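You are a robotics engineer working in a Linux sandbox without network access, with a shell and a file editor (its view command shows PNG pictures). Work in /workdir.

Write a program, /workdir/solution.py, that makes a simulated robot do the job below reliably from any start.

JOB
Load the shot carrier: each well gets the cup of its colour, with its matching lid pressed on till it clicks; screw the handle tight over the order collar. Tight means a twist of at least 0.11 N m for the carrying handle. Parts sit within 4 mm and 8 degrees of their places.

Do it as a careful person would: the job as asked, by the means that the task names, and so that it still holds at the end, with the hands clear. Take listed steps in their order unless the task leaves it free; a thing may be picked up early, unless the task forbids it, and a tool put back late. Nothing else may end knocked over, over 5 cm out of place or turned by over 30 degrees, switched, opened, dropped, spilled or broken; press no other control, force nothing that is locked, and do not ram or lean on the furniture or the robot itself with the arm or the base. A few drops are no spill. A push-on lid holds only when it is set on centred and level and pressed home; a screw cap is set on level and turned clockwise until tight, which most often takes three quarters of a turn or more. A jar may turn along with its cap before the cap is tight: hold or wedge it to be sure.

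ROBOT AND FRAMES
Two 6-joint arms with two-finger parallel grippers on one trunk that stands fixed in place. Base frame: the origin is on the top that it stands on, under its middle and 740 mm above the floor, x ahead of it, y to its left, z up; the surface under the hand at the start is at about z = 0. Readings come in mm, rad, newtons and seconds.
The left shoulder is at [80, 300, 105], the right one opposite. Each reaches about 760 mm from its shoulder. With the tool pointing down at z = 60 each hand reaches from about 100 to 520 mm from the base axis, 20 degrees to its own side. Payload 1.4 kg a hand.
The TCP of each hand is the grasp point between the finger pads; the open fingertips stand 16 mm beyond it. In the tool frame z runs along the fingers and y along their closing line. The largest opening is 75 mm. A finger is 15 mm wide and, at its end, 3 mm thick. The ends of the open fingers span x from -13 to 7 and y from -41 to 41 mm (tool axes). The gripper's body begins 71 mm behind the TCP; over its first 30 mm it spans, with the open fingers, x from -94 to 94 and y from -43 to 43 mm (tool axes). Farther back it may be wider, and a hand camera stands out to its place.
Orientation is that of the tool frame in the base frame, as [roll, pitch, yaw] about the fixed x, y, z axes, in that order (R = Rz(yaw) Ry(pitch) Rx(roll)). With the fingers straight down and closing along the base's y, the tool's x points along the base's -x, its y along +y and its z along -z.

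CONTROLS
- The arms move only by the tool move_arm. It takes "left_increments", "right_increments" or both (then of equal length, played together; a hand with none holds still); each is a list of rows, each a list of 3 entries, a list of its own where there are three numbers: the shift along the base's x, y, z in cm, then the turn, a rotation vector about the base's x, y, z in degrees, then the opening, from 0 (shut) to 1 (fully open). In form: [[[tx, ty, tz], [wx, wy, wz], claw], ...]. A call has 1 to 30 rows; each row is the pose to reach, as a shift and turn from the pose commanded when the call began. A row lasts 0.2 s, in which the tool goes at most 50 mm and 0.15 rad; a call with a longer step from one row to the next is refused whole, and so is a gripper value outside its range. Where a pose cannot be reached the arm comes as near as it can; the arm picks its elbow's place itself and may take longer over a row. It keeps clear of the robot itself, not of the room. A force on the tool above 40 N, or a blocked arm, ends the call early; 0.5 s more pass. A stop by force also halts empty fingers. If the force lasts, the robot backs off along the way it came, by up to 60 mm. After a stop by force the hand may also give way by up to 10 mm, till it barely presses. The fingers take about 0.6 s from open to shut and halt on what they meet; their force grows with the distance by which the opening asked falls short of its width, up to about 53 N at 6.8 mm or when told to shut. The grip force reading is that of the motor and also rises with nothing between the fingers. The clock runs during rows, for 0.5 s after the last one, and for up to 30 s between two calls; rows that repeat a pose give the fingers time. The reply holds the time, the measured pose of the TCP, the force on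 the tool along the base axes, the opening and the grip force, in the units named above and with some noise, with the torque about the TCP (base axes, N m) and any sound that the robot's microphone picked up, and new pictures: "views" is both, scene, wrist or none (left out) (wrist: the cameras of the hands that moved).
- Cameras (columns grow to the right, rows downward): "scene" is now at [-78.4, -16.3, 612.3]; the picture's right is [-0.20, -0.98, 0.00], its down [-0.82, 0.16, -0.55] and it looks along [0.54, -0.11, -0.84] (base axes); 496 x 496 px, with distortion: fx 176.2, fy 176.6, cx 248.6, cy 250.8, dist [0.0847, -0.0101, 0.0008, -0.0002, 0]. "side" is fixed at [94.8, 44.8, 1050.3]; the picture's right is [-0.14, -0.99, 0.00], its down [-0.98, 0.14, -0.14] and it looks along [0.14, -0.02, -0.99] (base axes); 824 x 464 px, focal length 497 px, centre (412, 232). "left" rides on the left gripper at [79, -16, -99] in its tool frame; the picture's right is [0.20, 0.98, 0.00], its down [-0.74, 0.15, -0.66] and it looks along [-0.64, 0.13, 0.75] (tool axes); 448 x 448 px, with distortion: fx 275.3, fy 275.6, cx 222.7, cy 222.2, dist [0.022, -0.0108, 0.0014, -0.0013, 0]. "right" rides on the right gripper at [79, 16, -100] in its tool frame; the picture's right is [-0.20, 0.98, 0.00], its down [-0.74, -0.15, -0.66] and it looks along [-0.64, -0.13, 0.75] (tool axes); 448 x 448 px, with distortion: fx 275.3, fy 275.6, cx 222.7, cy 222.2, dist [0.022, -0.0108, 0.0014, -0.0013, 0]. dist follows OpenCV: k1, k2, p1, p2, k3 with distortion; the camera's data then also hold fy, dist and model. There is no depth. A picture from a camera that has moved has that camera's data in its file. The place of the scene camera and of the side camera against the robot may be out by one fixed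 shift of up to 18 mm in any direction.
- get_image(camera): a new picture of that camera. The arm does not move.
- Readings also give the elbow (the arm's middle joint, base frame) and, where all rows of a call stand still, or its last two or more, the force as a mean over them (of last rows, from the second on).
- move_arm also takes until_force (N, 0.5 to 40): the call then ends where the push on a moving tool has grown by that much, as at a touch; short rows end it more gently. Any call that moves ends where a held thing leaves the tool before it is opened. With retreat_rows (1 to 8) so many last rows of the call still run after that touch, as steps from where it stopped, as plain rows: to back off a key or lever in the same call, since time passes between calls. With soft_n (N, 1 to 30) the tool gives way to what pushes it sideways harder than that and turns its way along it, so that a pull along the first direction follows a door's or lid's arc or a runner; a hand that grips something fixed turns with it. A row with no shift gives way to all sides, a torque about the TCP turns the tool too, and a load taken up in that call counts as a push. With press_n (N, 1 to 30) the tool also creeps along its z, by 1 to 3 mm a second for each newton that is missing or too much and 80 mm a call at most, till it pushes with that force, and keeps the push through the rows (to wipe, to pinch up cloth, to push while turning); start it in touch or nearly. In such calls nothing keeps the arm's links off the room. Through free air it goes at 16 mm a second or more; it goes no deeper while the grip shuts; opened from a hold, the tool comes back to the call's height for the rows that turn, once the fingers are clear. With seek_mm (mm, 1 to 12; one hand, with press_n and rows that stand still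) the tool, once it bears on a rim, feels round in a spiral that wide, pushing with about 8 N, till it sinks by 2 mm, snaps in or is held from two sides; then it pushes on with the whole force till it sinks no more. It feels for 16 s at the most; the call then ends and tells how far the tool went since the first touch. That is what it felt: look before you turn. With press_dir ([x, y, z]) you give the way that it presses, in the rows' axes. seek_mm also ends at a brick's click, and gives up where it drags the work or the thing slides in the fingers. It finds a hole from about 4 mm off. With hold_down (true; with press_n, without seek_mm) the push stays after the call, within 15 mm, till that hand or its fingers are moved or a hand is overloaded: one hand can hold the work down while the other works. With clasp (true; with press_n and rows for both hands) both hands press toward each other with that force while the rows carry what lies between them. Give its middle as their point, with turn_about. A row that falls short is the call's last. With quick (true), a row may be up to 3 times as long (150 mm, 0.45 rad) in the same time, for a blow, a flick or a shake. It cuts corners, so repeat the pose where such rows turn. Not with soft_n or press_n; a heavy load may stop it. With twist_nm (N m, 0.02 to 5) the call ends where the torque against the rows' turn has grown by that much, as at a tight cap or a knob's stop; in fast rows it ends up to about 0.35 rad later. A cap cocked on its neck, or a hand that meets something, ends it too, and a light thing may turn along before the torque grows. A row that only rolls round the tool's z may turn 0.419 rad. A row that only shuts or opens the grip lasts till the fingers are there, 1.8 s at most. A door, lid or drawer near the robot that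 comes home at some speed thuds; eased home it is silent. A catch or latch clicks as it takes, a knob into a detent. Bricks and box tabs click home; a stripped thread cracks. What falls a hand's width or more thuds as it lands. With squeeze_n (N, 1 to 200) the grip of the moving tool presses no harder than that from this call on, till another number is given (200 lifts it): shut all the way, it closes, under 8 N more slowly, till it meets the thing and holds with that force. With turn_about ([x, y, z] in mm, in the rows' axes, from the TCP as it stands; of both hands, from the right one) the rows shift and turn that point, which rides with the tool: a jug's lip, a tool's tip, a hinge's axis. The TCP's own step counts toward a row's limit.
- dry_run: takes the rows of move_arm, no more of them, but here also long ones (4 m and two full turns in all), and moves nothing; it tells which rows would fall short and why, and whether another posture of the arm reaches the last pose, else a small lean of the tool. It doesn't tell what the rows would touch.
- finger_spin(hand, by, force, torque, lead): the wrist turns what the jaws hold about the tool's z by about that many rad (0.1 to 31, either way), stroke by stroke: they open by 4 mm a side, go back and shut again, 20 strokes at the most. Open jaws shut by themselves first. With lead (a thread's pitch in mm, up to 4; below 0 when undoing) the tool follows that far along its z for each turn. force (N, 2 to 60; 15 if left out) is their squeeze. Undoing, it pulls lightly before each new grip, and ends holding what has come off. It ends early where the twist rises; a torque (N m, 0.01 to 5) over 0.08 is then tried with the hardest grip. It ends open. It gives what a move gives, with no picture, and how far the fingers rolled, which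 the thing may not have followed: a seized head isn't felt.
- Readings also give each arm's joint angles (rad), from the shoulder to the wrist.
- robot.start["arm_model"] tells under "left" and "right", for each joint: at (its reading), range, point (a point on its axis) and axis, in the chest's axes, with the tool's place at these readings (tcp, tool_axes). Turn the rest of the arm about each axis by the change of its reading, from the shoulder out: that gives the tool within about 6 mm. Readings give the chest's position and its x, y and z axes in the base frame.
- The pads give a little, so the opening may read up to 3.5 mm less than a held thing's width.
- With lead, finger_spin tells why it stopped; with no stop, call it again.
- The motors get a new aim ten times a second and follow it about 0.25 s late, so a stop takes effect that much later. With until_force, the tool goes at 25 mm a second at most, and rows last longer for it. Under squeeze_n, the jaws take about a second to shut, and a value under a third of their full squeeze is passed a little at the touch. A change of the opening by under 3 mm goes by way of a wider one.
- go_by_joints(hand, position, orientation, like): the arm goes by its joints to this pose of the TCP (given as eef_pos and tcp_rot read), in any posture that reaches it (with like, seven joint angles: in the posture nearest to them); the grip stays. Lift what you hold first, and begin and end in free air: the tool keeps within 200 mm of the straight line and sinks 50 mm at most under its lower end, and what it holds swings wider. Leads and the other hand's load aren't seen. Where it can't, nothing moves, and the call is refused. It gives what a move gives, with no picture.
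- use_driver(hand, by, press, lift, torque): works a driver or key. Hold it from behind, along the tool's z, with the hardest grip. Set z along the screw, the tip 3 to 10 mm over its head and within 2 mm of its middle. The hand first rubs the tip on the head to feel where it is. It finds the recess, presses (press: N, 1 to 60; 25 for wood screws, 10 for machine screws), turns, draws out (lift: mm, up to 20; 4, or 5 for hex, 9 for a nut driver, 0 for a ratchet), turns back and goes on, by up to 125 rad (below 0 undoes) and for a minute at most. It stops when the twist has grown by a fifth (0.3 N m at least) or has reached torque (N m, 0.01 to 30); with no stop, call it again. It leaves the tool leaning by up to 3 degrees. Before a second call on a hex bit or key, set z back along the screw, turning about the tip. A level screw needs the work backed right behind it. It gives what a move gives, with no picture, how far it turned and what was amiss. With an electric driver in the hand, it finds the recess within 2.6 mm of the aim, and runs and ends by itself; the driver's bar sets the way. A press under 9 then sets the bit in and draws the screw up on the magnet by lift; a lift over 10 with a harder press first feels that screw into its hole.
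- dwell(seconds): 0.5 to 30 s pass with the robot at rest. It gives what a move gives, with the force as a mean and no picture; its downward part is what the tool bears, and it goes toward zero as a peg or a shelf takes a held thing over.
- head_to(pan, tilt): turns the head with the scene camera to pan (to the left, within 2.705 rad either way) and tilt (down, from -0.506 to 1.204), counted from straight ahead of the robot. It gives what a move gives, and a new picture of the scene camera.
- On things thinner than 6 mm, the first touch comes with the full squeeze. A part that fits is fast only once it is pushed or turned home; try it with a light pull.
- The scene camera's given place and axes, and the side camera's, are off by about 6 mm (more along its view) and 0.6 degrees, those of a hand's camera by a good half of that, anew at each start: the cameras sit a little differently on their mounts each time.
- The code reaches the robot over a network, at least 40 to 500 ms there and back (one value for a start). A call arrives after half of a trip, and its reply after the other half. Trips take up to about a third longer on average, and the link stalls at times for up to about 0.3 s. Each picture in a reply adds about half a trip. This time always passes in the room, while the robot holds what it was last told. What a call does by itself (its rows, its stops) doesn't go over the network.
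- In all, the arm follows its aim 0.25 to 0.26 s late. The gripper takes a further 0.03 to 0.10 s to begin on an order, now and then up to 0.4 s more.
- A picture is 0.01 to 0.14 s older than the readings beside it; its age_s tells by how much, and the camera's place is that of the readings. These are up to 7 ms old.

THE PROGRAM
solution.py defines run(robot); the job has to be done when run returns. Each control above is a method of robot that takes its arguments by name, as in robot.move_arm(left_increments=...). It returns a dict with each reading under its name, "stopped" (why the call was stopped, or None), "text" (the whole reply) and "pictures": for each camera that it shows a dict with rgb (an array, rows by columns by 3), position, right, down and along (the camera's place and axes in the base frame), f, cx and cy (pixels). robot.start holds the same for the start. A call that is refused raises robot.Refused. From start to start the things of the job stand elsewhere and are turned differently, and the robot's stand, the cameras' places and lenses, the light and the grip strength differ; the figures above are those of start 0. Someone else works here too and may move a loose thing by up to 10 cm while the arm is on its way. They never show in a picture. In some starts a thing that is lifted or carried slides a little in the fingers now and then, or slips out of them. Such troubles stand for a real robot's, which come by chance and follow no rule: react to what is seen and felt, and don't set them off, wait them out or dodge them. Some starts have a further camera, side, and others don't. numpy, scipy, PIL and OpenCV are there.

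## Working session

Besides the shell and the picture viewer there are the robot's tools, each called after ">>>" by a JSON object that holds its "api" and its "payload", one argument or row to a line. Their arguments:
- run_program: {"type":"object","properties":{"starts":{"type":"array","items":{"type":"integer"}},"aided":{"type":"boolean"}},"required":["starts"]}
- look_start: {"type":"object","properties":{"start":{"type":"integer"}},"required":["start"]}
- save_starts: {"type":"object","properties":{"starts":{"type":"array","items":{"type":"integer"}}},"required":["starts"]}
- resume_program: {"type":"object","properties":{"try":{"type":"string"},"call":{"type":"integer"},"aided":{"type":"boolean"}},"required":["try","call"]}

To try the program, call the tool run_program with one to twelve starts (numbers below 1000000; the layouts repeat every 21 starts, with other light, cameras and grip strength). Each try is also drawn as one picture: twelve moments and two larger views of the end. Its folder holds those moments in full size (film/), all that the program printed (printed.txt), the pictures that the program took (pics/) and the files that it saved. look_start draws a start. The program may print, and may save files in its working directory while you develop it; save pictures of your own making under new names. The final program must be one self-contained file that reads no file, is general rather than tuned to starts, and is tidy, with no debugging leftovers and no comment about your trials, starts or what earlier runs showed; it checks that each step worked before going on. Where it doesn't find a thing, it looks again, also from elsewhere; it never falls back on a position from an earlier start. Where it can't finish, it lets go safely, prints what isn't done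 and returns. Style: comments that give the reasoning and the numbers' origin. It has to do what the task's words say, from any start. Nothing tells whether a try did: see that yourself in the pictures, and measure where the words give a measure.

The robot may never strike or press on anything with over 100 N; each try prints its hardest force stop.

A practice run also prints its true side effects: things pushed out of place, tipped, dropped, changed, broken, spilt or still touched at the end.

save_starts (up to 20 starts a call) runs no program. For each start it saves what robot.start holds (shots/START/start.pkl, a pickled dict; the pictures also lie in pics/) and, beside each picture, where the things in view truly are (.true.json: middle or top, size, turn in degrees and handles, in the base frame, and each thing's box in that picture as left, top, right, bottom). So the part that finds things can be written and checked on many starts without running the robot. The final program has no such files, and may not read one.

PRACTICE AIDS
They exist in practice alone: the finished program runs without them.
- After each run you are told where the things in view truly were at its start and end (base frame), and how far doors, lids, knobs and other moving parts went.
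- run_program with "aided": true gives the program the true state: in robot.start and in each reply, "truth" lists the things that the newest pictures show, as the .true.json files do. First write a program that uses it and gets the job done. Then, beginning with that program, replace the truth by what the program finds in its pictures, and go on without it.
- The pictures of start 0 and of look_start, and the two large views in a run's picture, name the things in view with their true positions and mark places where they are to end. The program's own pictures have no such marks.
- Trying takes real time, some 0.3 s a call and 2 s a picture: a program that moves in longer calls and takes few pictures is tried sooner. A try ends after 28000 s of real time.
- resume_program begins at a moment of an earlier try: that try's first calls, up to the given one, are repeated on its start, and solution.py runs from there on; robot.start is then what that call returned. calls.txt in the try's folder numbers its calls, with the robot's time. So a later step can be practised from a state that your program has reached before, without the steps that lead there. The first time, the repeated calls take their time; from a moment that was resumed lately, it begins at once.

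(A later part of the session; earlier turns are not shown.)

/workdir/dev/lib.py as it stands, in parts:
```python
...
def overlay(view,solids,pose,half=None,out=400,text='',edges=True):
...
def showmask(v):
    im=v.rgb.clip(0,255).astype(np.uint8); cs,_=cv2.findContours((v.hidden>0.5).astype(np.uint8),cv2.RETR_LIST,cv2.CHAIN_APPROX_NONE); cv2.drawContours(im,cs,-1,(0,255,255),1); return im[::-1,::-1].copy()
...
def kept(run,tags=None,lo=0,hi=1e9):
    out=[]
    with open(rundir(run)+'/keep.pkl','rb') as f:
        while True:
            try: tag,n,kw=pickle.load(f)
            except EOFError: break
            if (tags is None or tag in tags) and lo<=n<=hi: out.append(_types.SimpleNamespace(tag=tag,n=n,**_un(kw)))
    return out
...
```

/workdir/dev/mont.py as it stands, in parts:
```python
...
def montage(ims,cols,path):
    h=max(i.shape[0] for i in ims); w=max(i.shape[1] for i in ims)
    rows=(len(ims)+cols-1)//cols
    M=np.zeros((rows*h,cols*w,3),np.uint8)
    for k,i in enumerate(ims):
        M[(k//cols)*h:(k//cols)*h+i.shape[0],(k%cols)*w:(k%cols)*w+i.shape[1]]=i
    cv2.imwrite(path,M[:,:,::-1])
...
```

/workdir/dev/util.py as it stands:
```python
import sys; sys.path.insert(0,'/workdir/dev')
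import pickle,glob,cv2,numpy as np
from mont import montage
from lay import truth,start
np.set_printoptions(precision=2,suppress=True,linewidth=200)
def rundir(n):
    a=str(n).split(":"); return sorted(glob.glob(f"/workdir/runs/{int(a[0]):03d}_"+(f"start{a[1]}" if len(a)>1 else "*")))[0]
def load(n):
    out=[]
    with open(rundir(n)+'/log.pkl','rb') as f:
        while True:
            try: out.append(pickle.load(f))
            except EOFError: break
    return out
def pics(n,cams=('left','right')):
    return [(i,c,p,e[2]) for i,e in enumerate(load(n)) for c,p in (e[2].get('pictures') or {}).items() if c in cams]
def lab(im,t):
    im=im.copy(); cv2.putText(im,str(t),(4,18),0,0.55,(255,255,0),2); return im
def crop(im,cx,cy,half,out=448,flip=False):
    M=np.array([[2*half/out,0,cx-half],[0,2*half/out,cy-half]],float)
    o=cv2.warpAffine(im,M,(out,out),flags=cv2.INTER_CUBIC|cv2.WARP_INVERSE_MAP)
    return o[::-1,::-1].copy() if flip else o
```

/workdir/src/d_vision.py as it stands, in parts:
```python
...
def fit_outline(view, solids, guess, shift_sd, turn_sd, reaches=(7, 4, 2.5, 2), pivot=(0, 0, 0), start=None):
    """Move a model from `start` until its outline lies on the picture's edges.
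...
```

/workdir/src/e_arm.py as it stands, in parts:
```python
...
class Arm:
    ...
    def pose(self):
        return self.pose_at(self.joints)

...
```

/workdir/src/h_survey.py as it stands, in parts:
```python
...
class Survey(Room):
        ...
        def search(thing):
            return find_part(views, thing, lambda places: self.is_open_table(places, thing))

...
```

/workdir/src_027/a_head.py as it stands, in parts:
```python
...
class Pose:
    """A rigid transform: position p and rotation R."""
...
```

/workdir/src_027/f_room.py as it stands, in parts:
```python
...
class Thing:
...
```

>>> {"api": "run_program", "payload": {
  "starts": [132,133,134,135,136,137,138,139,140,141,142,190],
  "aided": true
}}

```text
start 132: the program ran to its end; ended at 1034 s after 445 calls; force stops 0; side effects: none; picture: runs/033_start132/film.png
truly, at the start (base frame, mm): shot carrier middle [273.0, 0.0, 25.0], turned 45.0 degrees; green shot cup middle [72.0, 144.0, 26.0], turned 123.0 degrees; yellow shot cup middle [226.0, 195.0, 26.0], turned -153.0 degrees; red shot cup middle [375.0, 190.0, 26.0], turned 138.0 degrees; order collar middle [484.0, -222.0, 10.0], turned 115.0 degrees; green shot lid middle [490.0, -382.0, 6.0], turned -119.0 degrees; yellow shot lid middle [267.0, -191.0, 6.0], turned -163.0 degrees; red shot lid middle [237.0, -329.0, 6.0], turned 25.0 degrees; carrying handle middle [443.0, 99.0, 52.0], turned -93.0 degrees; blue shot cup middle [370.0, 280.0, 26.0], turned -90.0 degrees; blue shot lid middle [350.0, -280.0, 6.0], turned -90.0 degrees; leaflet middle [608.0, 29.0, 133.0], turned -92.0 degrees
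truly, at the end (base frame, mm): shot carrier middle [273.0, 0.0, 25.0], turned 44.0 degrees; green shot cup middle [320.0, 13.0, 42.0], turned 138.0 degrees; yellow shot cup middle [238.0, 35.0, 42.0], turned 174.0 degrees; red shot cup middle [259.0, -48.0, 42.0], turned 117.0 degrees; order collar middle [273.0, 1.0, 26.0], turned 165.0 degrees; green shot lid middle [320.0, 13.0, 66.0], turned -57.0 degrees; yellow shot lid middle [238.0, 35.0, 66.0], turned -128.0 degrees; red shot lid middle [259.0, -48.0, 66.0], turned 117.0 degrees; carrying handle middle [273.0, 0.0, 88.0], turned -82.0 degrees; blue shot lid middle [350.0, -280.0, 6.0], turned -90.0 degrees; blue shot cup middle [370.0, 280.0, 26.0], turned -90.0 degrees
The carrier is loaded and its handle is tight.

start 133: the program ran to its end; ended at 1090 s after 466 calls; force stops 0; side effects: none; picture: runs/033_start133/film.png
truly, at the start (base frame, mm): shot carrier middle [251.0, 144.0, 25.0], turned 17.0 degrees; green shot cup middle [164.0, -151.0, 26.0], turned 113.0 degrees; yellow shot cup middle [270.0, -47.0, 26.0], turned -114.0 degrees; red shot cup middle [451.0, 175.0, 26.0], turned 117.0 degrees; order collar middle [348.0, -33.0, 10.0], turned 61.0 degrees; green shot lid middle [460.0, 47.0, 6.0], turned -162.0 degrees; yellow shot lid middle [236.0, -304.0, 6.0], turned -11.0 degrees; red shot lid middle [367.0, -170.0, 6.0], turned -132.0 degrees; carrying handle middle [273.0, -206.0, 52.0], turned -94.0 degrees; blue shot cup middle [420.0, 280.0, 26.0], turned -90.0 degrees; blue shot lid middle [400.0, -280.0, 6.0], turned -90.0 degrees; leaflet middle [658.0, -16.0, 133.0], turned -91.0 degrees
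truly, at the end (base frame, mm): shot carrier middle [251.0, 144.0, 25.0], turned 17.0 degrees; green shot cup middle [299.0, 134.0, 42.0], turned -168.0 degrees; yellow shot cup middle [236.0, 192.0, 42.0], turned -75.0 degrees; red shot cup middle [216.0, 107.0, 42.0], turned 63.0 degrees; order collar middle [251.0, 145.0, 26.0], turned 96.0 degrees; green shot lid middle [299.0, 134.0, 66.0], turned -165.0 degrees; yellow shot lid middle [236.0, 192.0, 66.0], turned 14.0 degrees; red shot lid middle [216.0, 107.0, 66.0], turned -44.0 degrees; carrying handle middle [251.0, 144.0, 88.0], turned 16.0 degrees; blue shot cup middle [420.0, 280.0, 26.0], turned -90.0 degrees; blue shot lid middle [400.0, -280.0, 6.0], turned -90.0 degrees
The carrier is loaded and its handle is tight.

start 134: the program ran to its end; ended at 981 s after 420 calls; force stops 0; side effects: none; picture: runs/033_start134/film.png
truly, at the start (base frame, mm): shot carrier middle [439.0, 121.0, 25.0], turned -49.0 degrees; green shot cup middle [327.0, 36.0, 26.0], turned -6.0 degrees; yellow shot cup middle [320.0, 230.0, 26.0], turned 175.0 degrees; red shot cup middle [423.0, 347.0, 26.0], turned 84.0 degrees; order collar middle [332.0, -88.0, 10.0], turned 16.0 degrees; green shot lid middle [230.0, -84.0, 6.0], turned -111.0 degrees; yellow shot lid middle [202.0, 137.0, 6.0], turned -136.0 degrees; red shot lid middle [110.0, 99.0, 6.0], turned -64.0 degrees; carrying handle middle [51.0, -136.0, 52.0], turned -106.0 degrees; blue shot lid middle [191.0, -163.0, 6.0], turned -135.0 degrees; blue shot cup middle [601.0, 219.0, 26.0], turned -135.0 degrees; leaflet middle [566.0, -117.0, 133.0], turned -138.0 degrees
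truly, at the end (base frame, mm): shot carrier middle [438.0, 121.0, 25.0], turned -49.0 degrees; green shot cup middle [448.0, 71.0, 42.0], turned 9.0 degrees; yellow shot cup middle [475.0, 154.0, 42.0], turned 173.0 degrees; red shot cup middle [391.0, 137.0, 42.0], turned 50.0 degrees; order collar middle [439.0, 121.0, 26.0], turned 62.0 degrees; green shot lid middle [448.0, 71.0, 66.0], turned -75.0 degrees; yellow shot lid middle [475.0, 154.0, 66.0], turned -115.0 degrees; red shot lid middle [391.0, 137.0, 66.0], turned -21.0 degrees; carrying handle middle [438.0, 121.0, 88.0], turned 46.0 degrees; blue shot lid middle [191.0, -163.0, 6.0], turned -135.0 degrees; blue shot cup middle [601.0, 219.0, 26.0], turned -135.0 degrees
The carrier is loaded and its handle is tight.

start 135: the program ran to its end; ended at 1019 s after 424 calls; force stops 0; side effects: none; picture: runs/033_start135/film.png
truly, at the start (base frame, mm): shot carrier middle [173.0, 41.0, 25.0], turned -60.0 degrees; green shot cup middle [363.0, 114.0, 26.0], turned 12.0 degrees; yellow shot cup middle [346.0, -60.0, 26.0], turned -73.0 degrees; red shot cup middle [470.0, 191.0, 26.0], turned 73.0 degrees; order collar middle [488.0, 46.0, 10.0], turned -8.0 degrees; green shot lid middle [580.0, -279.0, 6.0], turned 94.0 degrees; yellow shot lid middle [438.0, -58.0, 6.0], turned 79.0 degrees; red shot lid middle [207.0, -206.0, 6.0], turned 157.0 degrees; carrying handle middle [430.0, 22.0, 52.0], turned -53.0 degrees; blue shot cup middle [420.0, 330.0, 26.0], turned -90.0 degrees; blue shot lid middle [400.0, -230.0, 6.0], turned -90.0 degrees; leaflet middle [659.0, 60.0, 133.0], turned -90.0 degrees
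truly, at the end (base frame, mm): shot carrier middle [172.0, 41.0, 25.0], turned -60.0 degrees; green shot cup middle [171.0, -10.0, 42.0], turned -37.0 degrees; yellow shot cup middle [215.0, 66.0, 42.0], turned -55.0 degrees; red shot cup middle [129.0, 65.0, 42.0], turned 11.0 degrees; order collar middle [172.0, 41.0, 26.0], turned -47.0 degrees; green shot lid middle [171.0, -10.0, 66.0], turned 160.0 degrees; yellow shot lid middle [215.0, 66.0, 66.0], turned 64.0 degrees; red shot lid middle [129.0, 65.0, 66.0], turned -126.0 degrees; carrying handle middle [172.0, 41.0, 88.0], turned -42.0 degrees; blue shot cup middle [420.0, 330.0, 26.0], turned -90.0 degrees; blue shot lid middle [400.0, -230.0, 6.0], turned -90.0 degrees
The carrier is loaded and its handle is tight.

start 136: the program ran to its end; ended at 1023 s after 424 calls; force stops 0; side effects: none; picture: runs/033_start136/film.png
truly, at the start (base frame, mm): shot carrier middle [369.0, -18.0, 25.0], turned -81.0 degrees; green shot cup middle [290.0, 161.0, 26.0], turned 18.0 degrees; yellow shot cup middle [196.0, 89.0, 26.0], turned -2.0 degrees; red shot cup middle [403.0, 150.0, 26.0], turned 26.0 degrees; order collar middle [274.0, -190.0, 10.0], turned -35.0 degrees; green shot lid middle [270.0, -325.0, 6.0], turned -33.0 degrees; yellow shot lid middle [365.0, -207.0, 6.0], turned -16.0 degrees; red shot lid middle [128.0, -96.0, 6.0], turned 106.0 degrees; carrying handle middle [517.0, -69.0, 52.0], turned -127.0 degrees; blue shot cup middle [420.0, 230.0, 26.0], turned -90.0 degrees; blue shot lid middle [400.0, -330.0, 6.0], turned -90.0 degrees; leaflet middle [659.0, -40.0, 133.0], turned -90.0 degrees
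truly, at the end (base frame, mm): shot carrier middle [369.0, -22.0, 25.0], turned -85.0 degrees; green shot cup middle [347.0, -67.0, 42.0], turned -7.0 degrees; yellow shot cup middle [418.0, -17.0, 42.0], turned -38.0 degrees; red shot cup middle [340.0, 19.0, 42.0], turned 28.0 degrees; order collar middle [369.0, -21.0, 26.0], turned -24.0 degrees; green shot lid middle [347.0, -67.0, 66.0], turned 19.0 degrees; yellow shot lid middle [418.0, -17.0, 66.0], turned 2.0 degrees; red shot lid middle [340.0, 19.0, 66.0], turned 87.0 degrees; carrying handle middle [369.0, -22.0, 88.0], turned -81.0 degrees; blue shot lid middle [400.0, -330.0, 6.0], turned -90.0 degrees; blue shot cup middle [420.0, 230.0, 26.0], turned -90.0 degrees
The carrier is loaded and its handle is tight.

start 137: the program ran to its end; ended at 967 s after 451 calls; force stops 0; side effects: none; picture: runs/033_start137/film.png
truly, at the start (base frame, mm): shot carrier middle [342.0, -152.0, 25.0], turned 89.0 degrees; green shot cup middle [500.0, -37.0, 26.0], turned -65.0 degrees; yellow shot cup middle [152.0, 80.0, 26.0], turned 142.0 degrees; red shot cup middle [410.0, 22.0, 26.0], turned 158.0 degrees; order collar middle [361.0, -428.0, 10.0], turned 130.0 degrees; green shot lid middle [722.0, -398.0, 6.0], turned 97.0 degrees; yellow shot lid middle [307.0, -349.0, 6.0], turned 65.0 degrees; red shot lid middle [420.0, -398.0, 6.0], turned -51.0 degrees; carrying handle middle [535.0, -171.0, 52.0], turned -166.0 degrees; blue shot cup middle [276.0, 106.0, 26.0], turned -45.0 degrees; leaflet middle [634.0, 88.0, 133.0], turned -43.0 degrees; blue shot lid middle [658.0, -304.0, 6.0], turned -45.0 degrees
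truly, at the end (base frame, mm): shot carrier middle [342.0, -152.0, 25.0], turned 88.0 degrees; green shot cup middle [368.0, -111.0, 42.0], turned -69.0 degrees; yellow shot cup middle [293.0, -150.0, 42.0], turned 98.0 degrees; red shot cup middle [366.0, -197.0, 42.0], turned 153.0 degrees; order collar middle [342.0, -152.0, 26.0], turned 131.0 degrees; green shot lid middle [368.0, -111.0, 66.0], turned 137.0 degrees; yellow shot lid middle [293.0, -150.0, 66.0], turned 108.0 degrees; red shot lid middle [366.0, -197.0, 66.0], turned -17.0 degrees; carrying handle middle [342.0, -152.0, 88.0], turned -117.0 degrees; blue shot cup middle [276.0, 106.0, 26.0], turned -45.0 degrees
The carrier is loaded and its handle is tight.

start 138: the program ran to its end; ended at 1032 s after 418 calls; force stops 0; side effects: none; picture: runs/033_start138/film.png
truly, at the start (base frame, mm): shot carrier middle [325.0, -108.0, 25.0], turned 178.0 degrees; green shot cup middle [412.0, 89.0, 26.0], turned -117.0 degrees; yellow shot cup middle [90.0, -63.0, 26.0], turned -27.0 degrees; red shot cup middle [146.0, 157.0, 26.0], turned -168.0 degrees; order collar middle [460.0, -175.0, 10.0], turned -156.0 degrees; green shot lid middle [247.0, -425.0, 6.0], turned 130.0 degrees; yellow shot lid middle [418.0, -422.0, 6.0], turned -115.0 degrees; red shot lid middle [135.0, -180.0, 6.0], turned -169.0 degrees; carrying handle middle [252.0, 74.0, 52.0], turned 53.0 degrees; blue shot cup middle [370.0, 230.0, 26.0], turned -90.0 degrees; blue shot lid middle [350.0, -330.0, 6.0], turned -90.0 degrees; leaflet middle [609.0, -40.0, 133.0], turned -90.0 degrees
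truly, at the end (base frame, mm): shot carrier middle [324.0, -106.0, 25.0], turned 176.0 degrees; green shot cup middle [282.0, -79.0, 42.0], turned -148.0 degrees; yellow shot cup middle [320.0, -156.0, 42.0], turned -136.0 degrees; red shot cup middle [368.0, -85.0, 42.0], turned 114.0 degrees; order collar middle [325.0, -106.0, 26.0], turned -148.0 degrees; green shot lid middle [282.0, -79.0, 66.0], turned -148.0 degrees; yellow shot lid middle [320.0, -156.0, 66.0], turned -75.0 degrees; red shot lid middle [368.0, -85.0, 66.0], turned -157.0 degrees; carrying handle middle [324.0, -106.0, 88.0], turned 66.0 degrees; blue shot lid middle [350.0, -330.0, 6.0], turned -90.0 degrees; blue shot cup middle [370.0, 230.0, 26.0], turned -90.0 degrees
The carrier is loaded and its handle is tight.

start 139: the program ran to its end; ended at 1072 s after 431 calls; force stops 0; side effects: none; picture: runs/033_start139/film.png
truly, at the start (base frame, mm): shot carrier middle [389.0, 24.0, 25.0], turned 162.0 degrees; green shot cup middle [357.0, -234.0, 26.0], turned -170.0 degrees; yellow shot cup middle [295.0, 348.0, 26.0], turned 10.0 degrees; red shot cup middle [210.0, 78.0, 26.0], turned 108.0 degrees; order collar middle [577.0, -325.0, 10.0], turned 112.0 degrees; green shot lid middle [243.0, -296.0, 6.0], turned 108.0 degrees; yellow shot lid middle [162.0, -11.0, 6.0], turned 123.0 degrees; red shot lid middle [323.0, -420.0, 6.0], turned 6.0 degrees; carrying handle middle [218.0, -193.0, 52.0], turned -37.0 degrees; blue shot lid middle [400.0, -330.0, 6.0], turned -90.0 degrees; blue shot cup middle [420.0, 230.0, 26.0], turned -90.0 degrees; leaflet middle [649.0, 7.0, 133.0], turned -88.0 degrees
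truly, at the end (base frame, mm): shot carrier middle [388.0, 24.0, 25.0], turned 162.0 degrees; green shot cup middle [354.0, 61.0, 42.0], turned -162.0 degrees; yellow shot cup middle [373.0, -23.0, 42.0], turned -45.0 degrees; red shot cup middle [437.0, 34.0, 42.0], turned 128.0 degrees; order collar middle [389.0, 24.0, 26.0], turned -157.0 degrees; green shot lid middle [354.0, 61.0, 66.0], turned -171.0 degrees; yellow shot lid middle [373.0, -23.0, 66.0], turned 94.0 degrees; red shot lid middle [437.0, 34.0, 66.0], turned 73.0 degrees; carrying handle middle [388.0, 24.0, 88.0], turned 24.0 degrees; blue shot lid middle [400.0, -330.0, 6.0], turned -90.0 degrees; blue shot cup middle [420.0, 230.0, 26.0], turned -90.0 degrees
The carrier is loaded and its handle is tight.

start 140: the program ran to its end; ended at 957 s after 423 calls; force stops 0; side effects: none; picture: runs/033_start140/film.png
truly, at the start (base frame, mm): shot carrier middle [455.0, -6.0, 25.0], turned 5.0 degrees; green shot cup middle [217.0, -61.0, 26.0], turned -24.0 degrees; yellow shot cup middle [200.0, 232.0, 26.0], turned 21.0 degrees; red shot cup middle [202.0, 65.0, 26.0], turned 62.0 degrees; order collar middle [307.0, -26.0, 10.0], turned -6.0 degrees; green shot lid middle [310.0, 168.0, 6.0], turned -31.0 degrees; yellow shot lid middle [304.0, -160.0, 6.0], turned 93.0 degrees; red shot lid middle [241.0, -283.0, 6.0], turned -160.0 degrees; carrying handle middle [398.0, -175.0, 52.0], turned -138.0 degrees; blue shot cup middle [420.0, 280.0, 26.0], turned -90.0 degrees; blue shot lid middle [400.0, -280.0, 6.0], turned -90.0 degrees; leaflet middle [659.0, 10.0, 133.0], turned -90.0 degrees
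truly, at the end (base frame, mm): shot carrier middle [455.0, -7.0, 25.0], turned 4.0 degrees; green shot cup middle [499.0, -29.0, 42.0], turned -55.0 degrees; yellow shot cup middle [451.0, 44.0, 42.0], turned -19.0 degrees; red shot cup middle [412.0, -34.0, 42.0], turned 28.0 degrees; order collar middle [455.0, -6.0, 26.0], turned -8.0 degrees; green shot lid middle [499.0, -29.0, 66.0], turned -63.0 degrees; yellow shot lid middle [451.0, 44.0, 66.0], turned 113.0 degrees; red shot lid middle [412.0, -34.0, 66.0], turned -97.0 degrees; carrying handle middle [455.0, -7.0, 88.0], turned -95.0 degrees; blue shot cup middle [420.0, 280.0, 26.0], turned -90.0 degrees; blue shot lid middle [400.0, -280.0, 6.0], turned -90.0 degrees
The carrier is loaded and its handle is tight.

start 141: the program ran to its end; ended at 1010 s after 443 calls; force stops 0; side effects: none; picture: runs/033_start141/film.png
truly, at the start (base frame, mm): shot carrier middle [417.0, 11.0, 25.0], turned 7.0 degrees; green shot cup middle [278.0, 195.0, 26.0], turned 11.0 degrees; yellow shot cup middle [502.0, 172.0, 26.0], turned -132.0 degrees; red shot cup middle [274.0, 85.0, 26.0], turned 71.0 degrees; order collar middle [422.0, -139.0, 10.0], turned 104.0 degrees; green shot lid middle [302.0, -172.0, 6.0], turned 71.0 degrees; yellow shot lid middle [148.0, 87.0, 6.0], turned -64.0 degrees; red shot lid middle [219.0, -152.0, 6.0], turned 87.0 degrees; carrying handle middle [533.0, -263.0, 52.0], turned 153.0 degrees; blue shot cup middle [420.0, 330.0, 26.0], turned -90.0 degrees; blue shot lid middle [400.0, -230.0, 6.0], turned -90.0 degrees; leaflet middle [666.0, 36.0, 133.0], turned -91.0 degrees
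truly, at the end (base frame, mm): shot carrier middle [417.0, 11.0, 25.0], turned 7.0 degrees; green shot cup middle [462.0, -9.0, 42.0], turned 0.0 degrees; yellow shot cup middle [410.0, 62.0, 42.0], turned -150.0 degrees; red shot cup middle [376.0, -19.0, 42.0], turned 51.0 degrees; order collar middle [417.0, 11.0, 26.0], turned 91.0 degrees; green shot lid middle [462.0, -9.0, 66.0], turned 79.0 degrees; yellow shot lid middle [410.0, 62.0, 66.0], turned -26.0 degrees; red shot lid middle [376.0, -19.0, 66.0], turned 95.0 degrees; carrying handle middle [417.0, 11.0, 88.0], turned -157.0 degrees; blue shot cup middle [420.0, 330.0, 26.0], turned -90.0 degrees; blue shot lid middle [400.0, -230.0, 6.0], turned -90.0 degrees
The carrier is loaded and its handle is tight.

start 142: the program ran to its end; ended at 1040 s after 426 calls; force stops 0; side effects: none; picture: runs/033_start142/film.png
truly, at the start (base frame, mm): shot carrier middle [426.0, -60.0, 25.0], turned 95.0 degrees; green shot cup middle [258.0, 76.0, 26.0], turned -148.0 degrees; yellow shot cup middle [302.0, 283.0, 26.0], turned -102.0 degrees; red shot cup middle [431.0, 84.0, 26.0], turned -125.0 degrees; order collar middle [427.0, -215.0, 10.0], turned -6.0 degrees; green shot lid middle [280.0, -47.0, 6.0], turned 77.0 degrees; yellow shot lid middle [338.0, -230.0, 6.0], turned 126.0 degrees; red shot lid middle [307.0, -343.0, 6.0], turned -42.0 degrees; carrying handle middle [201.0, -62.0, 52.0], turned 160.0 degrees; blue shot cup middle [420.0, 230.0, 26.0], turned -90.0 degrees; blue shot lid middle [400.0, -330.0, 6.0], turned -90.0 degrees; leaflet middle [641.0, -23.0, 133.0], turned -91.0 degrees
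truly, at the end (base frame, mm): shot carrier middle [427.0, -60.0, 25.0], turned 95.0 degrees; green shot cup middle [447.0, -15.0, 42.0], turned -155.0 degrees; yellow shot cup middle [376.0, -65.0, 42.0], turned -161.0 degrees; red shot cup middle [455.0, -101.0, 42.0], turned -155.0 degrees; order collar middle [427.0, -59.0, 26.0], turned 34.0 degrees; green shot lid middle [447.0, -15.0, 66.0], turned 134.0 degrees; yellow shot lid middle [376.0, -65.0, 66.0], turned 148.0 degrees; red shot lid middle [455.0, -101.0, 66.0], turned -4.0 degrees; carrying handle middle [427.0, -60.0, 88.0], turned 163.0 degrees; blue shot lid middle [400.0, -330.0, 6.0], turned -90.0 degrees; blue shot cup middle [420.0, 230.0, 26.0], turned -90.0 degrees
The carrier is loaded and its handle is tight.

start 190: the program ran to its end; ended at 1432 s after 501 calls; force stops 0; side effects: none; picture: runs/033_start190/film.png
truly, at the start (base frame, mm): shot carrier middle [415.0, -53.0, 25.0], turned -169.0 degrees; green shot cup middle [600.0, 57.0, 26.0], turned -107.0 degrees; yellow shot cup middle [767.0, 37.0, 26.0], turned -104.0 degrees; red shot cup middle [511.0, -194.0, 26.0], turned -122.0 degrees; order collar middle [309.0, -210.0, 10.0], turned 114.0 degrees; green shot lid middle [255.0, 5.0, 6.0], turned -146.0 degrees; yellow shot lid middle [276.0, 154.0, 6.0], turned -166.0 degrees; red shot lid middle [76.0, -123.0, 6.0], turned -44.0 degrees; carrying handle middle [87.0, -160.0, 52.0], turned 127.0 degrees; leaflet middle [444.0, -357.0, 133.0], turned -180.0 degrees; blue shot lid middle [170.0, -100.0, 6.0], turned 180.0 degrees; blue shot cup middle [730.0, -120.0, 26.0], turned 180.0 degrees
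truly, at the end (base frame, mm): shot carrier middle [415.0, -53.0, 25.0], turned -169.0 degrees; green shot cup middle [367.0, -37.0, 42.0], turned -128.0 degrees; yellow shot cup middle [424.0, -103.0, 42.0], turned -83.0 degrees; red shot cup middle [452.0, -21.0, 42.0], turned -99.0 degrees; order collar middle [415.0, -52.0, 26.0], turned 168.0 degrees; green shot lid middle [367.0, -37.0, 66.0], turned -164.0 degrees; yellow shot lid middle [424.0, -103.0, 66.0], turned 158.0 degrees; red shot lid middle [452.0, -21.0, 66.0], turned -144.0 degrees; carrying handle middle [136.0, -186.0, 14.0], turned 68.0 degrees; blue shot lid middle [170.0, -100.0, 6.0], turned 180.0 degrees; leaflet middle [444.0, -357.0, 133.0], turned -180.0 degrees
Stopped: the handle is not where it was.  Not loaded: handle.
```

```bash
cd /workdir/dev; ./o 33:190 settle | grep -n "handle\|red lid\|FAILED" | cut -c1-170 | head -40; ./s 33 70 140 | grep -v "DONE"
```

```text
23:[51 106s] found red lid [74. -132. 0.] 0.78 T[3 0 0] t0
27:[51 106s] found handle [81. -169. 0.] 0.54 T[7 -1 0] t0
32:[80 190s] seek handle 0 3 [82. -184. 0.] 0.70 T[7 15 0] t0
153:[241 700s] relay handle [180. 30. 0.] left 40.00
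154:[245 736s] locate handle 0.36 5 [-1.7 1. 1.9] [80.1 -183.2 1.9] T[8 15 -2] t0
155:[247 741s] locate handle 0.25 40 [4. -2.6 -2.6] [84.1 -185.7 -0.7] T[4 18 1] t0
156:[247 741s] FAILED the handle is not where it was
157:[259 775s] seek handle 0 3 [136. -209. 0.] 0.48 T[-49 41 0] t0
159:[280 817s] seek handle 10 3 [282. -242. 0.] 0.57 T[-194 74 0] t0
160:[288 838s] seek red lid 0 3 [81. -139. 0.] 0.90 T[-4 8 0] t0
161:[288 838s] plan red lid 20.42 left 25.00 -115.54 75.00 -37.52
162:[290 843s] locate red lid 0.91 70 [0.4 0.9 0.8] [81.7 -137.7 0.8] T[-5 7 -1] t0
163:[292 847s] locate red lid 0.91 70 [0.1 -0.2 0.7] [81.8 -138. 1.6] T[-5 7 -2] t0
164:[294 852s] locate red lid 0.90 69 [0.3 -0.4 -0.4] [82. -138.4 1.2] T[-5 8 -1] t0
167:[295 854s] FAILED the fingers shut to 62 mm on the red lid
169:[305 888s] seek red lid 0 3 [80. -127. 0.] 0.96 T[-5 8 0] t0
170:[305 888s] plan red lid 19.85 right 15.00 140.55 75.00 37.72
171:[310 908s] locate red lid 0.95 73 [-1.6 2.5 0.7] [78. -124.8 0.7] T[-3 5 -1] t0
172:[312 913s] locate red lid 0.96 74 [0.6 -0.2 0.1] [78.6 -125. 0.8] T[-4 5 -1] t0
173:[314 917s] locate red lid 0.96 73 [-0.4 0. -0.2] [78.2 -125. 0.6] T[-3 5 -1] t0
176:[317 923s] grip red lid 55.00 0.91 69 [-0.3 -0.3 -0. ] [-0.2 -0.3 0.1] T[-4 6 -1] t0
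177:[320 936s] grip red lid 55.00 0.84 46 [0.2 0.3 1.4] [-3.5 0.4 0.9] T[-1 1 1] t0
180:[322 940s] grip red lid 55.00 0.81 42 [-0.2 -0. 0.1] [0.2 -0. -0. ] T[0 0 -1] t4
190:[331 965s] let go red lid T[1 -1 0] t0
192:[332 967s] seated? red lid 0.97 76 0.87 T[0 0 -1] t0
247:[384 1092s] plan handle 14.14 right 25.00 0.28 56.00 97.28
248:[386 1098s] locate handle 0.09 12 [-23. -17.2 3.3] [258.7 -258.7 3.3] T[-121 64 -14] t86
249:[386 1098s] FAILED the handle is not where it was
250:[393 1111s] seek handle 0 3 [211. -312. 0.] 0.47 T[-73 116 -11] t86
252:[416 1160s] seek handle 10 3 [145. -129. 0.] 0.68 T[-7 -66 -11] t86
253:[416 1160s] plan handle 16.49 right 25.00 141.14 56.00 97.28
254:[421 1180s] locate handle 0.14 22 [0.9 -1.8 -0.4] [146.2 -130.4 -0.4] T[-8 -65 -11] t86
255:[421 1180s] FAILED the handle is not where it was
256:[431 1208s] seek handle 0 3 [149. -130. 0.] 0.72 T[-11 -66 -11] t86
257:[431 1208s] plan handle 16.36 right 25.00 139.98 56.00 97.28
258:[436 1230s] locate handle 0.16 25 [-1. -3.5 -0.7] [148.2 -133. -0.7] T[-10 -62 -10] t86
259:[436 1230s] FAILED the handle is not where it was
260:[446 1257s] seek handle 0 3 [150. -130. 0.] 0.71 T[-12 -66 -11] t86
261:[446 1257s] plan handle 16.36 right 25.00 139.86 56.00 97.28
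262:[451 1277s] locate handle 0.15 23 [-2.4 -1.8 -0.3] [147.2 -131.3 -0.3] T[-9 -64 -11] t86
== 033_start132/out.txt
[60 136s] seek red cup 0 3 [381. 179. 0.] 0.87 T[4 -1 0] t0
[68 160s] seek green cup 0 3 [79. 135. 0.] 0.59 T[2 1 0] t0
[75 184s] seek handle 0 3 [452. 88. 0.] 0.82 T[0 -1 0] t0
[80 202s] FAILED the collar is not where it was
[88 221s] seek collar 0 3 [430. -287. 0.] 1.00 T[-1 -3 0] t0
== 033_start133/out.txt
[61 135s] seek red cup 0 3 [472. 175. 0.] 0.89 T[-4 3 0] t0
[86 214s] FAILED the green cup is not where it was
[95 236s] seek green cup 0 3 [162. -218. 0.] 0.99 T[0 -2 0] t0
[95 236s] relay green cup [240. -120. 0.] right 0.00
[262 680s] relay handle [210. -90. 0.] right 15.00
== 033_start134/out.txt
[63 147s] seek handle 0 3 [55. -127. 0.] 0.90 T[2 3 0] t0
[70 170s] seek red cup 0 3 [435. 357. 0.] 0.93 T[-2 -2 0] t0
== 033_start135/out.txt
[60 135s] seek handle 0 3 [438. 9. 0.] 0.99 T[-3 -1 0] t0
[66 152s] seek red cup 0 3 [480. 180. 0.] 0.92 T[-4 -3 0] t0
[66 152s] relay handle [300. 90. 0.] left 20.00
== 033_start136/out.txt
[60 146s] seek handle 0 3 [520. -69. 0.] 0.63 T[0 -2 0] t0
[84 212s] FAILED the yellow cup is not where it was
[93 242s] seek yellow cup 0 3 [221. 15. 0.] 0.89 T[-3 1 0] t0
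== 033_start137/out.txt
[61 128s] seek green lid 0 3 [718. -392. 0.] 0.88 T[-4 -4 0] t0
[67 145s] seek green cup 0 3 [503. -27. 0.] 0.83 T[-1 -2 0] t0
[75 169s] seek red cup 0 3 [409. 36. 0.] 0.78 T[5 -4 0] t0
== 033_start138/out.txt
== 033_start139/out.txt
[60 142s] seek yellow cup 0 3 [306. 340. 0.] 0.94 T[2 1 0] t0
[67 163s] seek green cup 0 3 [375. -241. 0.] 0.99 T[-1 0 0] t0
[69 170s] FAILED the collar is not where it was
[76 189s] seek collar 0 3 [607. -377. 0.] 0.98 T[0 -4 0] t0
== 033_start140/out.txt
[61 136s] seek red cup 0 3 [203. 56. 0.] 0.87 T[0 4 0] t0
[70 163s] seek yellow cup 0 3 [196. 225. 0.] 0.80 T[0 1 0] t0
[229 563s] slid 0.65 0.79
== 033_start141/out.txt
[60 134s] seek yellow cup 0 3 [518. 161. 0.] 0.91 T[-2 0 0] t0
[67 155s] seek handle 0 3 [544. -273. 0.] 0.95 T[-1 -2 0] t0
== 033_start142/out.txt
[80 202s] FAILED the yellow cup is not where it was
[87 219s] seek yellow cup 0 3 [224. 245. 0.] 0.90 T[4 1 0] t0
== 033_start190/out.txt
[58 131s] seek green cup 0 3 [597. 51. 0.] 0.82 T[4 -1 0] t0
[65 148s] seek red cup 0 3 [511. -201. 0.] 0.81 T[1 -1 0] t0
[72 168s] seek yellow cup 0 3 [765. 35. 0.] 0.77 T[3 -4 0] t0
[80 190s] seek handle 0 3 [82. -184. 0.] 0.70 T[7 15 0] t0
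[120 326s] relay green cup [480. 90. 0.] left 40.00
[179 518s] slid aside 20 T[4 3 -1] t0
[205 602s] relay yellow cup [390. -210. 0.] right 40.00
[241 700s] relay handle [180. 30. 0.] left 40.00
[247 741s] FAILED the handle is not where it was
[259 775s] seek handle 0 3 [136. -209. 0.] 0.48 T[-49 41 0] t0
[274 803s] seek wide [362. -129. 0.] 0.54 T[-274 -39 0] t0
[280 817s] seek handle 10 3 [282. -242. 0.] 0.57 T[-194 74 0] t0
[288 838s] seek red lid 0 3 [81. -139. 0.] 0.90 T[-4 8 0] t0
[295 854s] FAILED the fingers shut to 62 mm on the red lid
[297 859s] ! move_arm {heard: thud}
```

```bash
cd /workdir/dev; cat > t61.py <<'EOF'
from lib import *
ims=[]
for k in kept('33:190',['seek','locate'],70,282):
    if k.name!='handle': continue
    if k.tag=='seek':
        for v in k.views: ims.append(lab(cv2.resize(showmask(v),(380,380)),f'seek {k.n} {v.pose.p.round()}'))
    else: ims.append(overlay(k.view,k.solids,k.pose,half=150,out=380,text=f'loc {k.n}'))
montage(ims,4,'../out/m.png')
EOF
python3 t61.py
```

```text
(no output)
```

View /workdir/out/m.png

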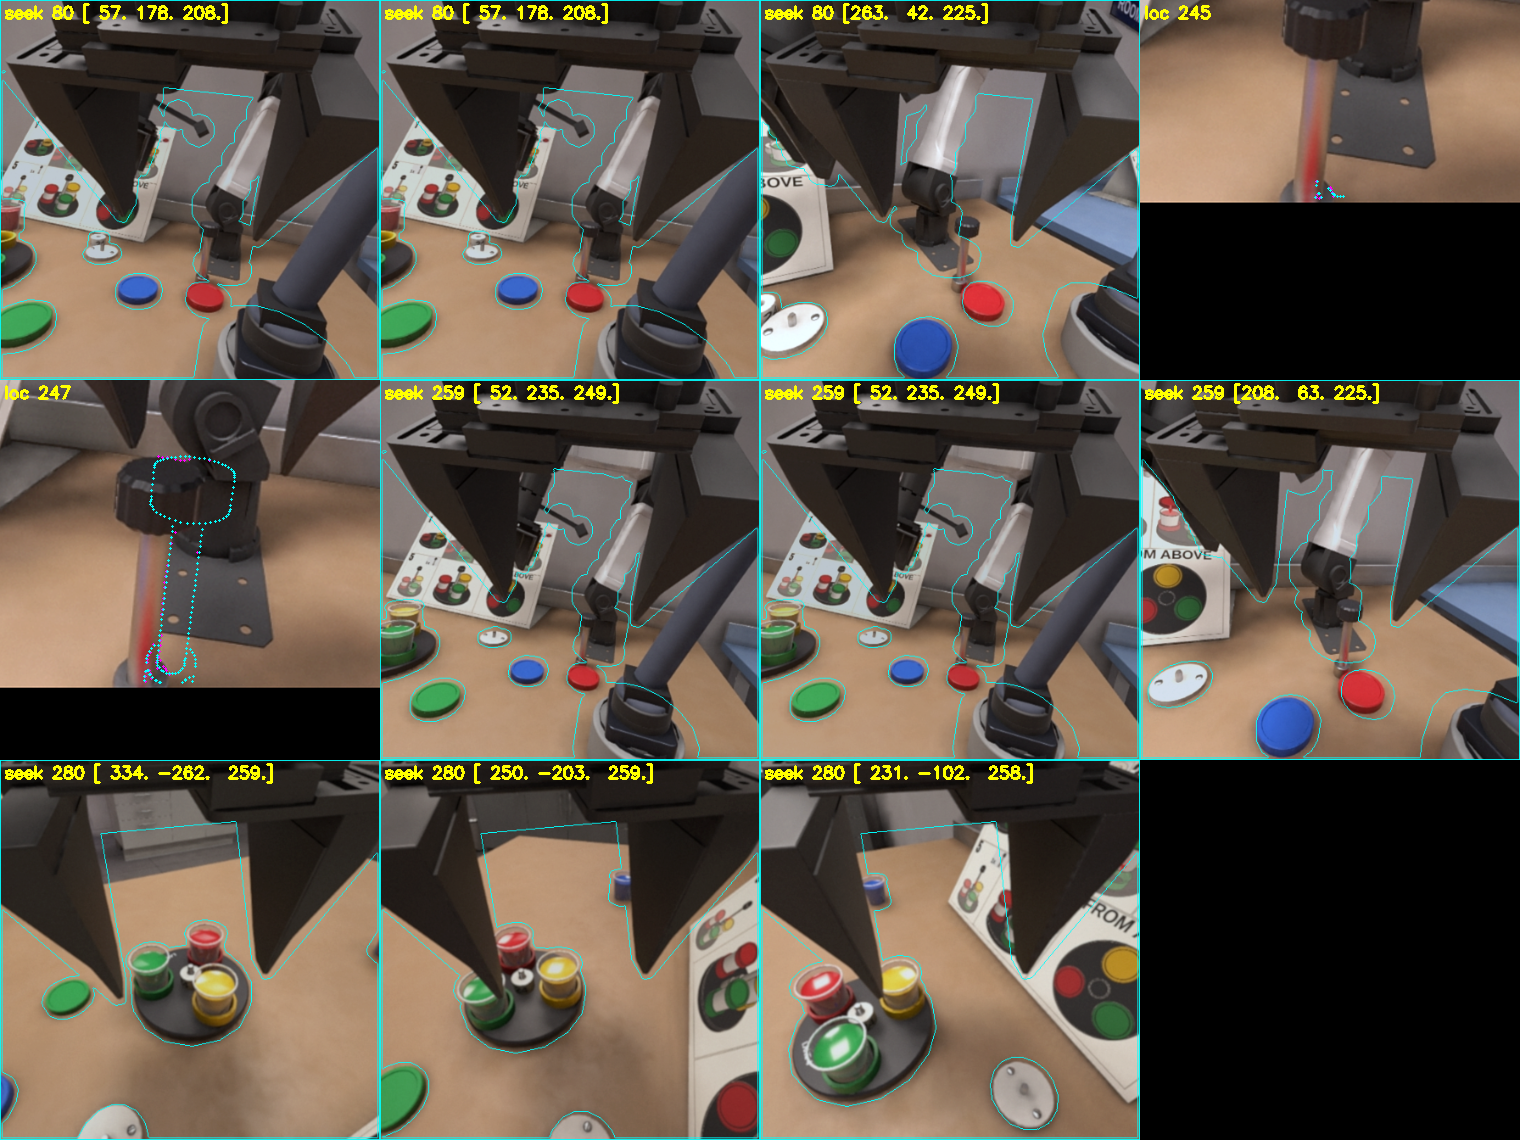

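```bash
cd /workdir/dev; cat > t62.py <<'EOF'
from lib import *
import re,os
for d in sorted(glob.glob('../runs/02[5-9]_*')+glob.glob('../runs/033_*'))[int(sys.argv[1])::2]:
    run=f"{int(d.split('/')[-1][:3])}:{d.split('start')[-1]}"
    lines={int(l.split()[0][1:]):l for l in open(d+'/out.txt') if re.search(r'\] seek (?!wide)',l)}
    if not lines: continue
    for k in kept(run,['seek']):
        l=lines[k.n]; m=re.search(r'\d+ \d+ \[(.*?)\] (\S+) (.*)',l); place=np.array(m[1].split(),float); th=Thing(*( (k.name.split()[1],k.name.split()[0]) if ' ' in k.name else (k.name,None)),place)
        fits=[fit_outline(v,th.solids,Pose(place),(6,6,2),0) for v in k.views]
        print(k.name.split()[-1],run,k.n,m[2],re.sub(' +',' ',m[3]),'|',*[f'{f.share:.2f}/{f.count}' for f in sorted(fits,key=lambda f:-f.count)],flush=True)
EOF
(python3 t62.py 0 > /tmp/a0 & python3 t62.py 1 > /tmp/a1; wait); cat /tmp/a0 /tmp/a1 > /tmp/a; grep handle /tmp/a | sort -t'|' -k2 | head -70; for k in cup lid collar; do grep -c $k /tmp/a; grep $k /tmp/a | sort -t'|' -k2 | head -12; done
```

```text
handle 27:109 474 0.00 T[351 486 -4] t100 |
handle 27:109 515 0.00 T[351 486 -4] t100 |
handle 27:115 57 0.53 T[385 569 0] t0 | 0.03/5
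handle 27:115 262 0.46 T[ 16 512 0] t0 | 0.06/11 0.00/0 0.00/0
handle 33:190 393 0.47 T[-73 116 -11] t86 | 0.06/11 0.08/6 0.05/4
handle 27:115 227 0.51 T[301 584 0] t0 | 0.07/12 0.06/10 0.05/7
handle 27:109 375 0.47 T[ 18 111 -4] t100 | 0.08/12 0.01/1 0.00/0
handle 27:109 352 0.48 T[ 2 619 -4] t100 | 0.08/15 0.00/0 0.00/0
handle 27:109 401 0.42 T[ 9 623 -4] t100 | 0.08/15 0.00/0 0.00/0
handle 27:109 508 0.49 T[ 3 619 -4] t100 | 0.08/15 0.00/0 0.00/0
handle 27:115 236 0.45 T[268 602 0] t0 | 0.08/15 0.10/15 0.06/10
handle 33:190 493 0.54 T[-12 -65 -11] t86 | 0.09/13 0.23/11 0.06/9 0.03/3
handle 27:109 358 0.30 T[-165 910 -4] t100 | 0.09/14 0.03/3 0.01/1
handle 27:109 460 0.43 T[ 12 622 -4] t100 | 0.09/17 0.00/0 0.00/0
handle 27:109 540 0.44 T[ 9 621 -4] t100 | 0.09/17 0.00/0 0.00/0
handle 33:190 446 0.71 T[-12 -66 -11] t86 | 0.10/14 0.09/13 0.27/13
handle 27:109 317 0.46 T[ 15 109 -4] t100 | 0.10/15 0.00/0 0.00/0
handle 27:109 434 0.47 T[ 19 110 -4] t100 | 0.10/15 0.00/0 0.00/0
handle 27:109 514 0.29 T[-160 900 -4] t100 | 0.10/15 0.01/1 0.00/0
handle 33:190 461 0.71 T[-12 -68 -11] t86 | 0.11/15 0.11/14 0.12/7
handle 33:190 259 0.48 T[-49 41 0] t0 | 0.11/15 0.11/15 0.00/0
handle 33:190 416 0.68 T[ -7 -66 -11] t86 | 0.11/17 0.09/15 0.11/6
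handle 33:190 280 0.57 T[-194 74 0] t0 | 0.11/19 0.00/0 0.00/0
handle 33:190 477 0.54 T[-12 -66 -11] t86 | 0.12/17 0.09/12 0.17/7 0.02/2
handle 33:190 431 0.72 T[-11 -66 -11] t86 | 0.12/17 0.10/13 0.11/7
handle 27:109 548 0.48 T[139 492 -4] t100 | 0.18/28 0.17/26 0.14/21
handle 27:109 344 0.47 T[119 494 -4] t100 | 0.18/28 0.17/27 0.10/11
handle 27:109 500 0.47 T[124 495 -4] t100 | 0.19/30 0.17/27 0.11/14
handle 27:109 417 0.43 T[106 684 -4] t100 | 0.20/21 0.05/9 0.04/8
handle 27:109 556 0.53 T[-180 188 -4] t100 | 0.31/60 0.21/41 0.21/41
handle 27:109 468 0.51 T[341 481 -4] t100 | 0.34/21 0.00/0 0.00/0
handle 27:109 409 0.47 T[340 483 -4] t100 | 0.36/19 0.00/0 0.00/0
handle 29:127 67 0.72 T[ 9 22 0] t0 | 0.53/39 0.00/0 0.00/0
handle 33:190 80 0.70 T[ 7 15 0] t0 | 0.54/39 0.00/0 0.00/0
handle 29:169 71 0.74 T[ 9 15 0] t0 | 0.62/45 0.00/0 0.00/0
handle 29:43 64 0.68 T[ 6 18 0] t0 | 0.64/42 0.00/0 0.00/0
handle 26:22 65 0.73 T[ 5 13 0] t0 | 0.69/45 0.00/0 0.00/0
handle 29:148 56 0.72 T[ 1 10 0] t0 | 0.70/69 0.00/0 0.00/0
handle 25:22 65 0.76 T[ 5 12 0] t0 | 0.81/63 0.00/0 0.00/0
handle 27:106 58 0.69 T[-2 0 0] t0 | 0.82/82 0.83/20 0.75/18
handle 27:115 269 0.66 T[-1 -2 0] t0 | 0.83/156 0.79/151 0.83/126
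handle 33:132 75 0.82 T[ 0 -1 0] t0 | 0.83/160 0.82/155 0.75/136
handle 25:27 77 0.76 T[-1 -3 0] t0 | 0.86/163 0.82/160 0.86/157
handle 28:127 67 0.67 T[-3 7 0] t0 | 0.86/63 0.85/44 0.84/42
handle 33:136 60 0.63 T[ 0 -2 0] t0 | 0.87/167 0.83/161 0.73/138
handle 33:141 67 0.95 T[-1 -2 0] t0 | 0.88/161 0.81/153 0.81/149
handle 29:64 81 0.75 T[ 6 16 0] t0 | 0.88/63 0.00/0 0.00/0
handle 27:106 231 0.77 T[-4 6 0] t0 | 0.88/86 0.90/72 0.86/70
handle 25:40 60 1.08 T[ 1 -2 0] t0 | 0.90/169 0.88/161 0.83/149
handle 33:135 60 0.99 T[-3 -1 0] t0 | 0.91/167 0.86/139 0.84/103
handle 28:122 67 1.03 T[ 0 -2 0] t0 | 0.91/167 0.89/166 0.86/154
handle 28:123 61 1.09 T[ 5 -2 0] t0 | 0.92/158 0.90/157 0.88/150
handle 27:114 59 0.99 T[-3 1 0] t0 | 0.92/168 0.87/143 0.84/106
handle 27:111 73 0.75 T[-3 -4 0] t0 | 0.92/173 0.81/156 0.77/140
handle 28:124 60 1.07 T[ 3 -3 0] t0 | 0.92/175 0.91/162 0.89/161
handle 27:109 264 1.03 T[-1 3 0] t0 | 0.92/176 0.93/171 0.84/92
handle 25:45 60 1.07 T[0 2 0] t0 | 0.93/164 0.93/158 0.84/134
handle 25:30 65 0.99 T[-3 1 0] t0 | 0.93/170 0.86/140 0.86/106
handle 28:125 60 0.90 T[1 2 0] t0 | 0.93/171 0.92/168 0.84/159
handle 28:120 67 0.95 T[-3 -3 0] t0 | 0.93/176 0.92/170 0.89/165
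handle 27:113 70 0.88 T[8 8 0] t0 | 0.94/179 0.90/36 0.81/35
handle 33:134 63 0.90 T[2 3 0] t0 | 0.94/179 0.90/43 0.88/42
handle 25:41 75 0.98 T[-2 2 0] t0 | 0.95/172 0.88/163 0.86/156
handle 25:23 62 0.97 T[-4 7 0] t0 | 0.96/180 0.95/178 0.94/92
117
cup 29:85 206 0.58 T[ 19 15 -16] t83 | 0.45/45 0.42/42 0.36/35
cup 29:85 222 0.57 T[ 19 14 -16] t83 | 0.45/45 0.45/44 0.40/40
cup 29:85 230 0.58 T[ 18 12 -16] t83 | 0.46/46 0.44/44 0.44/43
cup 29:85 194 0.56 T[ 20 15 -16] t83 | 0.50/50 0.48/48 0.39/39
cup 29:85 214 0.57 T[ 20 15 -16] t83 | 0.51/50 0.39/39 0.35/35
cup 27:116 106 0.86 T[ 0 -2 0] t0 | 0.52/73 0.73/66 0.72/47
cup 29:85 238 0.58 T[ 17 11 -16] t83 | 0.53/52 0.49/48 0.38/38
cup 26:56 77 0.81 T[ 9 -16 0] t0 | 0.67/84 0.62/78 0.74/72
cup 25:40 83 0.78 T[ 2 -2 0] t0 | 0.69/111 0.87/100 0.66/84
cup 26:22 204 0.77 T[3 1 0] t0 | 0.69/89 0.69/83 0.71/60
cup 33:134 70 0.93 T[-2 -2 0] t0 | 0.70/114 0.71/107 0.73/106
cup 33:140 61 0.87 T[0 4 0] t0 | 0.70/117 0.68/115 0.71/107
22
lid 27:106 242 0.96 T[-2 7 0] t0 | 0.89/70 0.96/47 0.96/47 0.93/41
lid 28:120 170 1.09 T[-2 5 0] t0 | 0.89/71 0.89/70 0.91/67
lid 29:130 163 1.08 T[0 4 0] t0 | 0.90/72 0.90/71 0.84/57
lid 28:123 76 0.97 T[3 2 0] t0 | 0.90/72 0.90/71 0.86/69
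lid 29:64 60 0.87 T[-4 6 0] t0 | 0.91/62 0.94/50 0.92/49 0.53/20
lid 26:39 69 0.97 T[ 7 -1 0] t0 | 0.91/72 0.85/67 0.86/67
lid 28:123 194 1.08 T[ 5 -2 0] t0 | 0.91/72 0.87/69 0.91/53
lid 33:190 305 0.96 T[-5 8 0] t0 | 0.91/72 0.98/57 0.98/57
lid 27:109 162 1.08 T[-1 4 0] t0 | 0.91/73 0.92/72 0.86/60
lid 33:190 288 0.90 T[-4 8 0] t0 | 0.92/73 0.98/64 0.97/63
lid 28:127 59 0.95 T[-3 3 0] t0 | 0.95/63 0.95/63 0.89/59
lid 27:106 306 1.05 T[4 3 0] t0 | 0.95/74 0.93/74 0.91/73
7
collar 28:122 84 1.04 T[-1 -4 0] t0 | 0.88/82 0.91/82 0.85/77
collar 25:23 82 1.02 T[4 2 0] t0 | 0.89/85 0.88/79 0.87/78
collar 33:139 76 0.98 T[ 0 -4 0] t0 | 0.90/83 0.89/81 0.89/80
collar 28:117 64 1.02 T[-2 1 0] t0 | 0.91/82 0.87/77 0.88/59
collar 33:132 88 1.00 T[-1 -3 0] t0 | 0.92/84 0.88/79 0.84/76
collar 25:45 71 1.02 T[ 0 -4 0] t0 | 0.92/85 0.88/79 0.83/75
collar 28:125 94 1.01 T[-1 -3 0] t0 | 0.97/91 0.90/81 0.89/80
```

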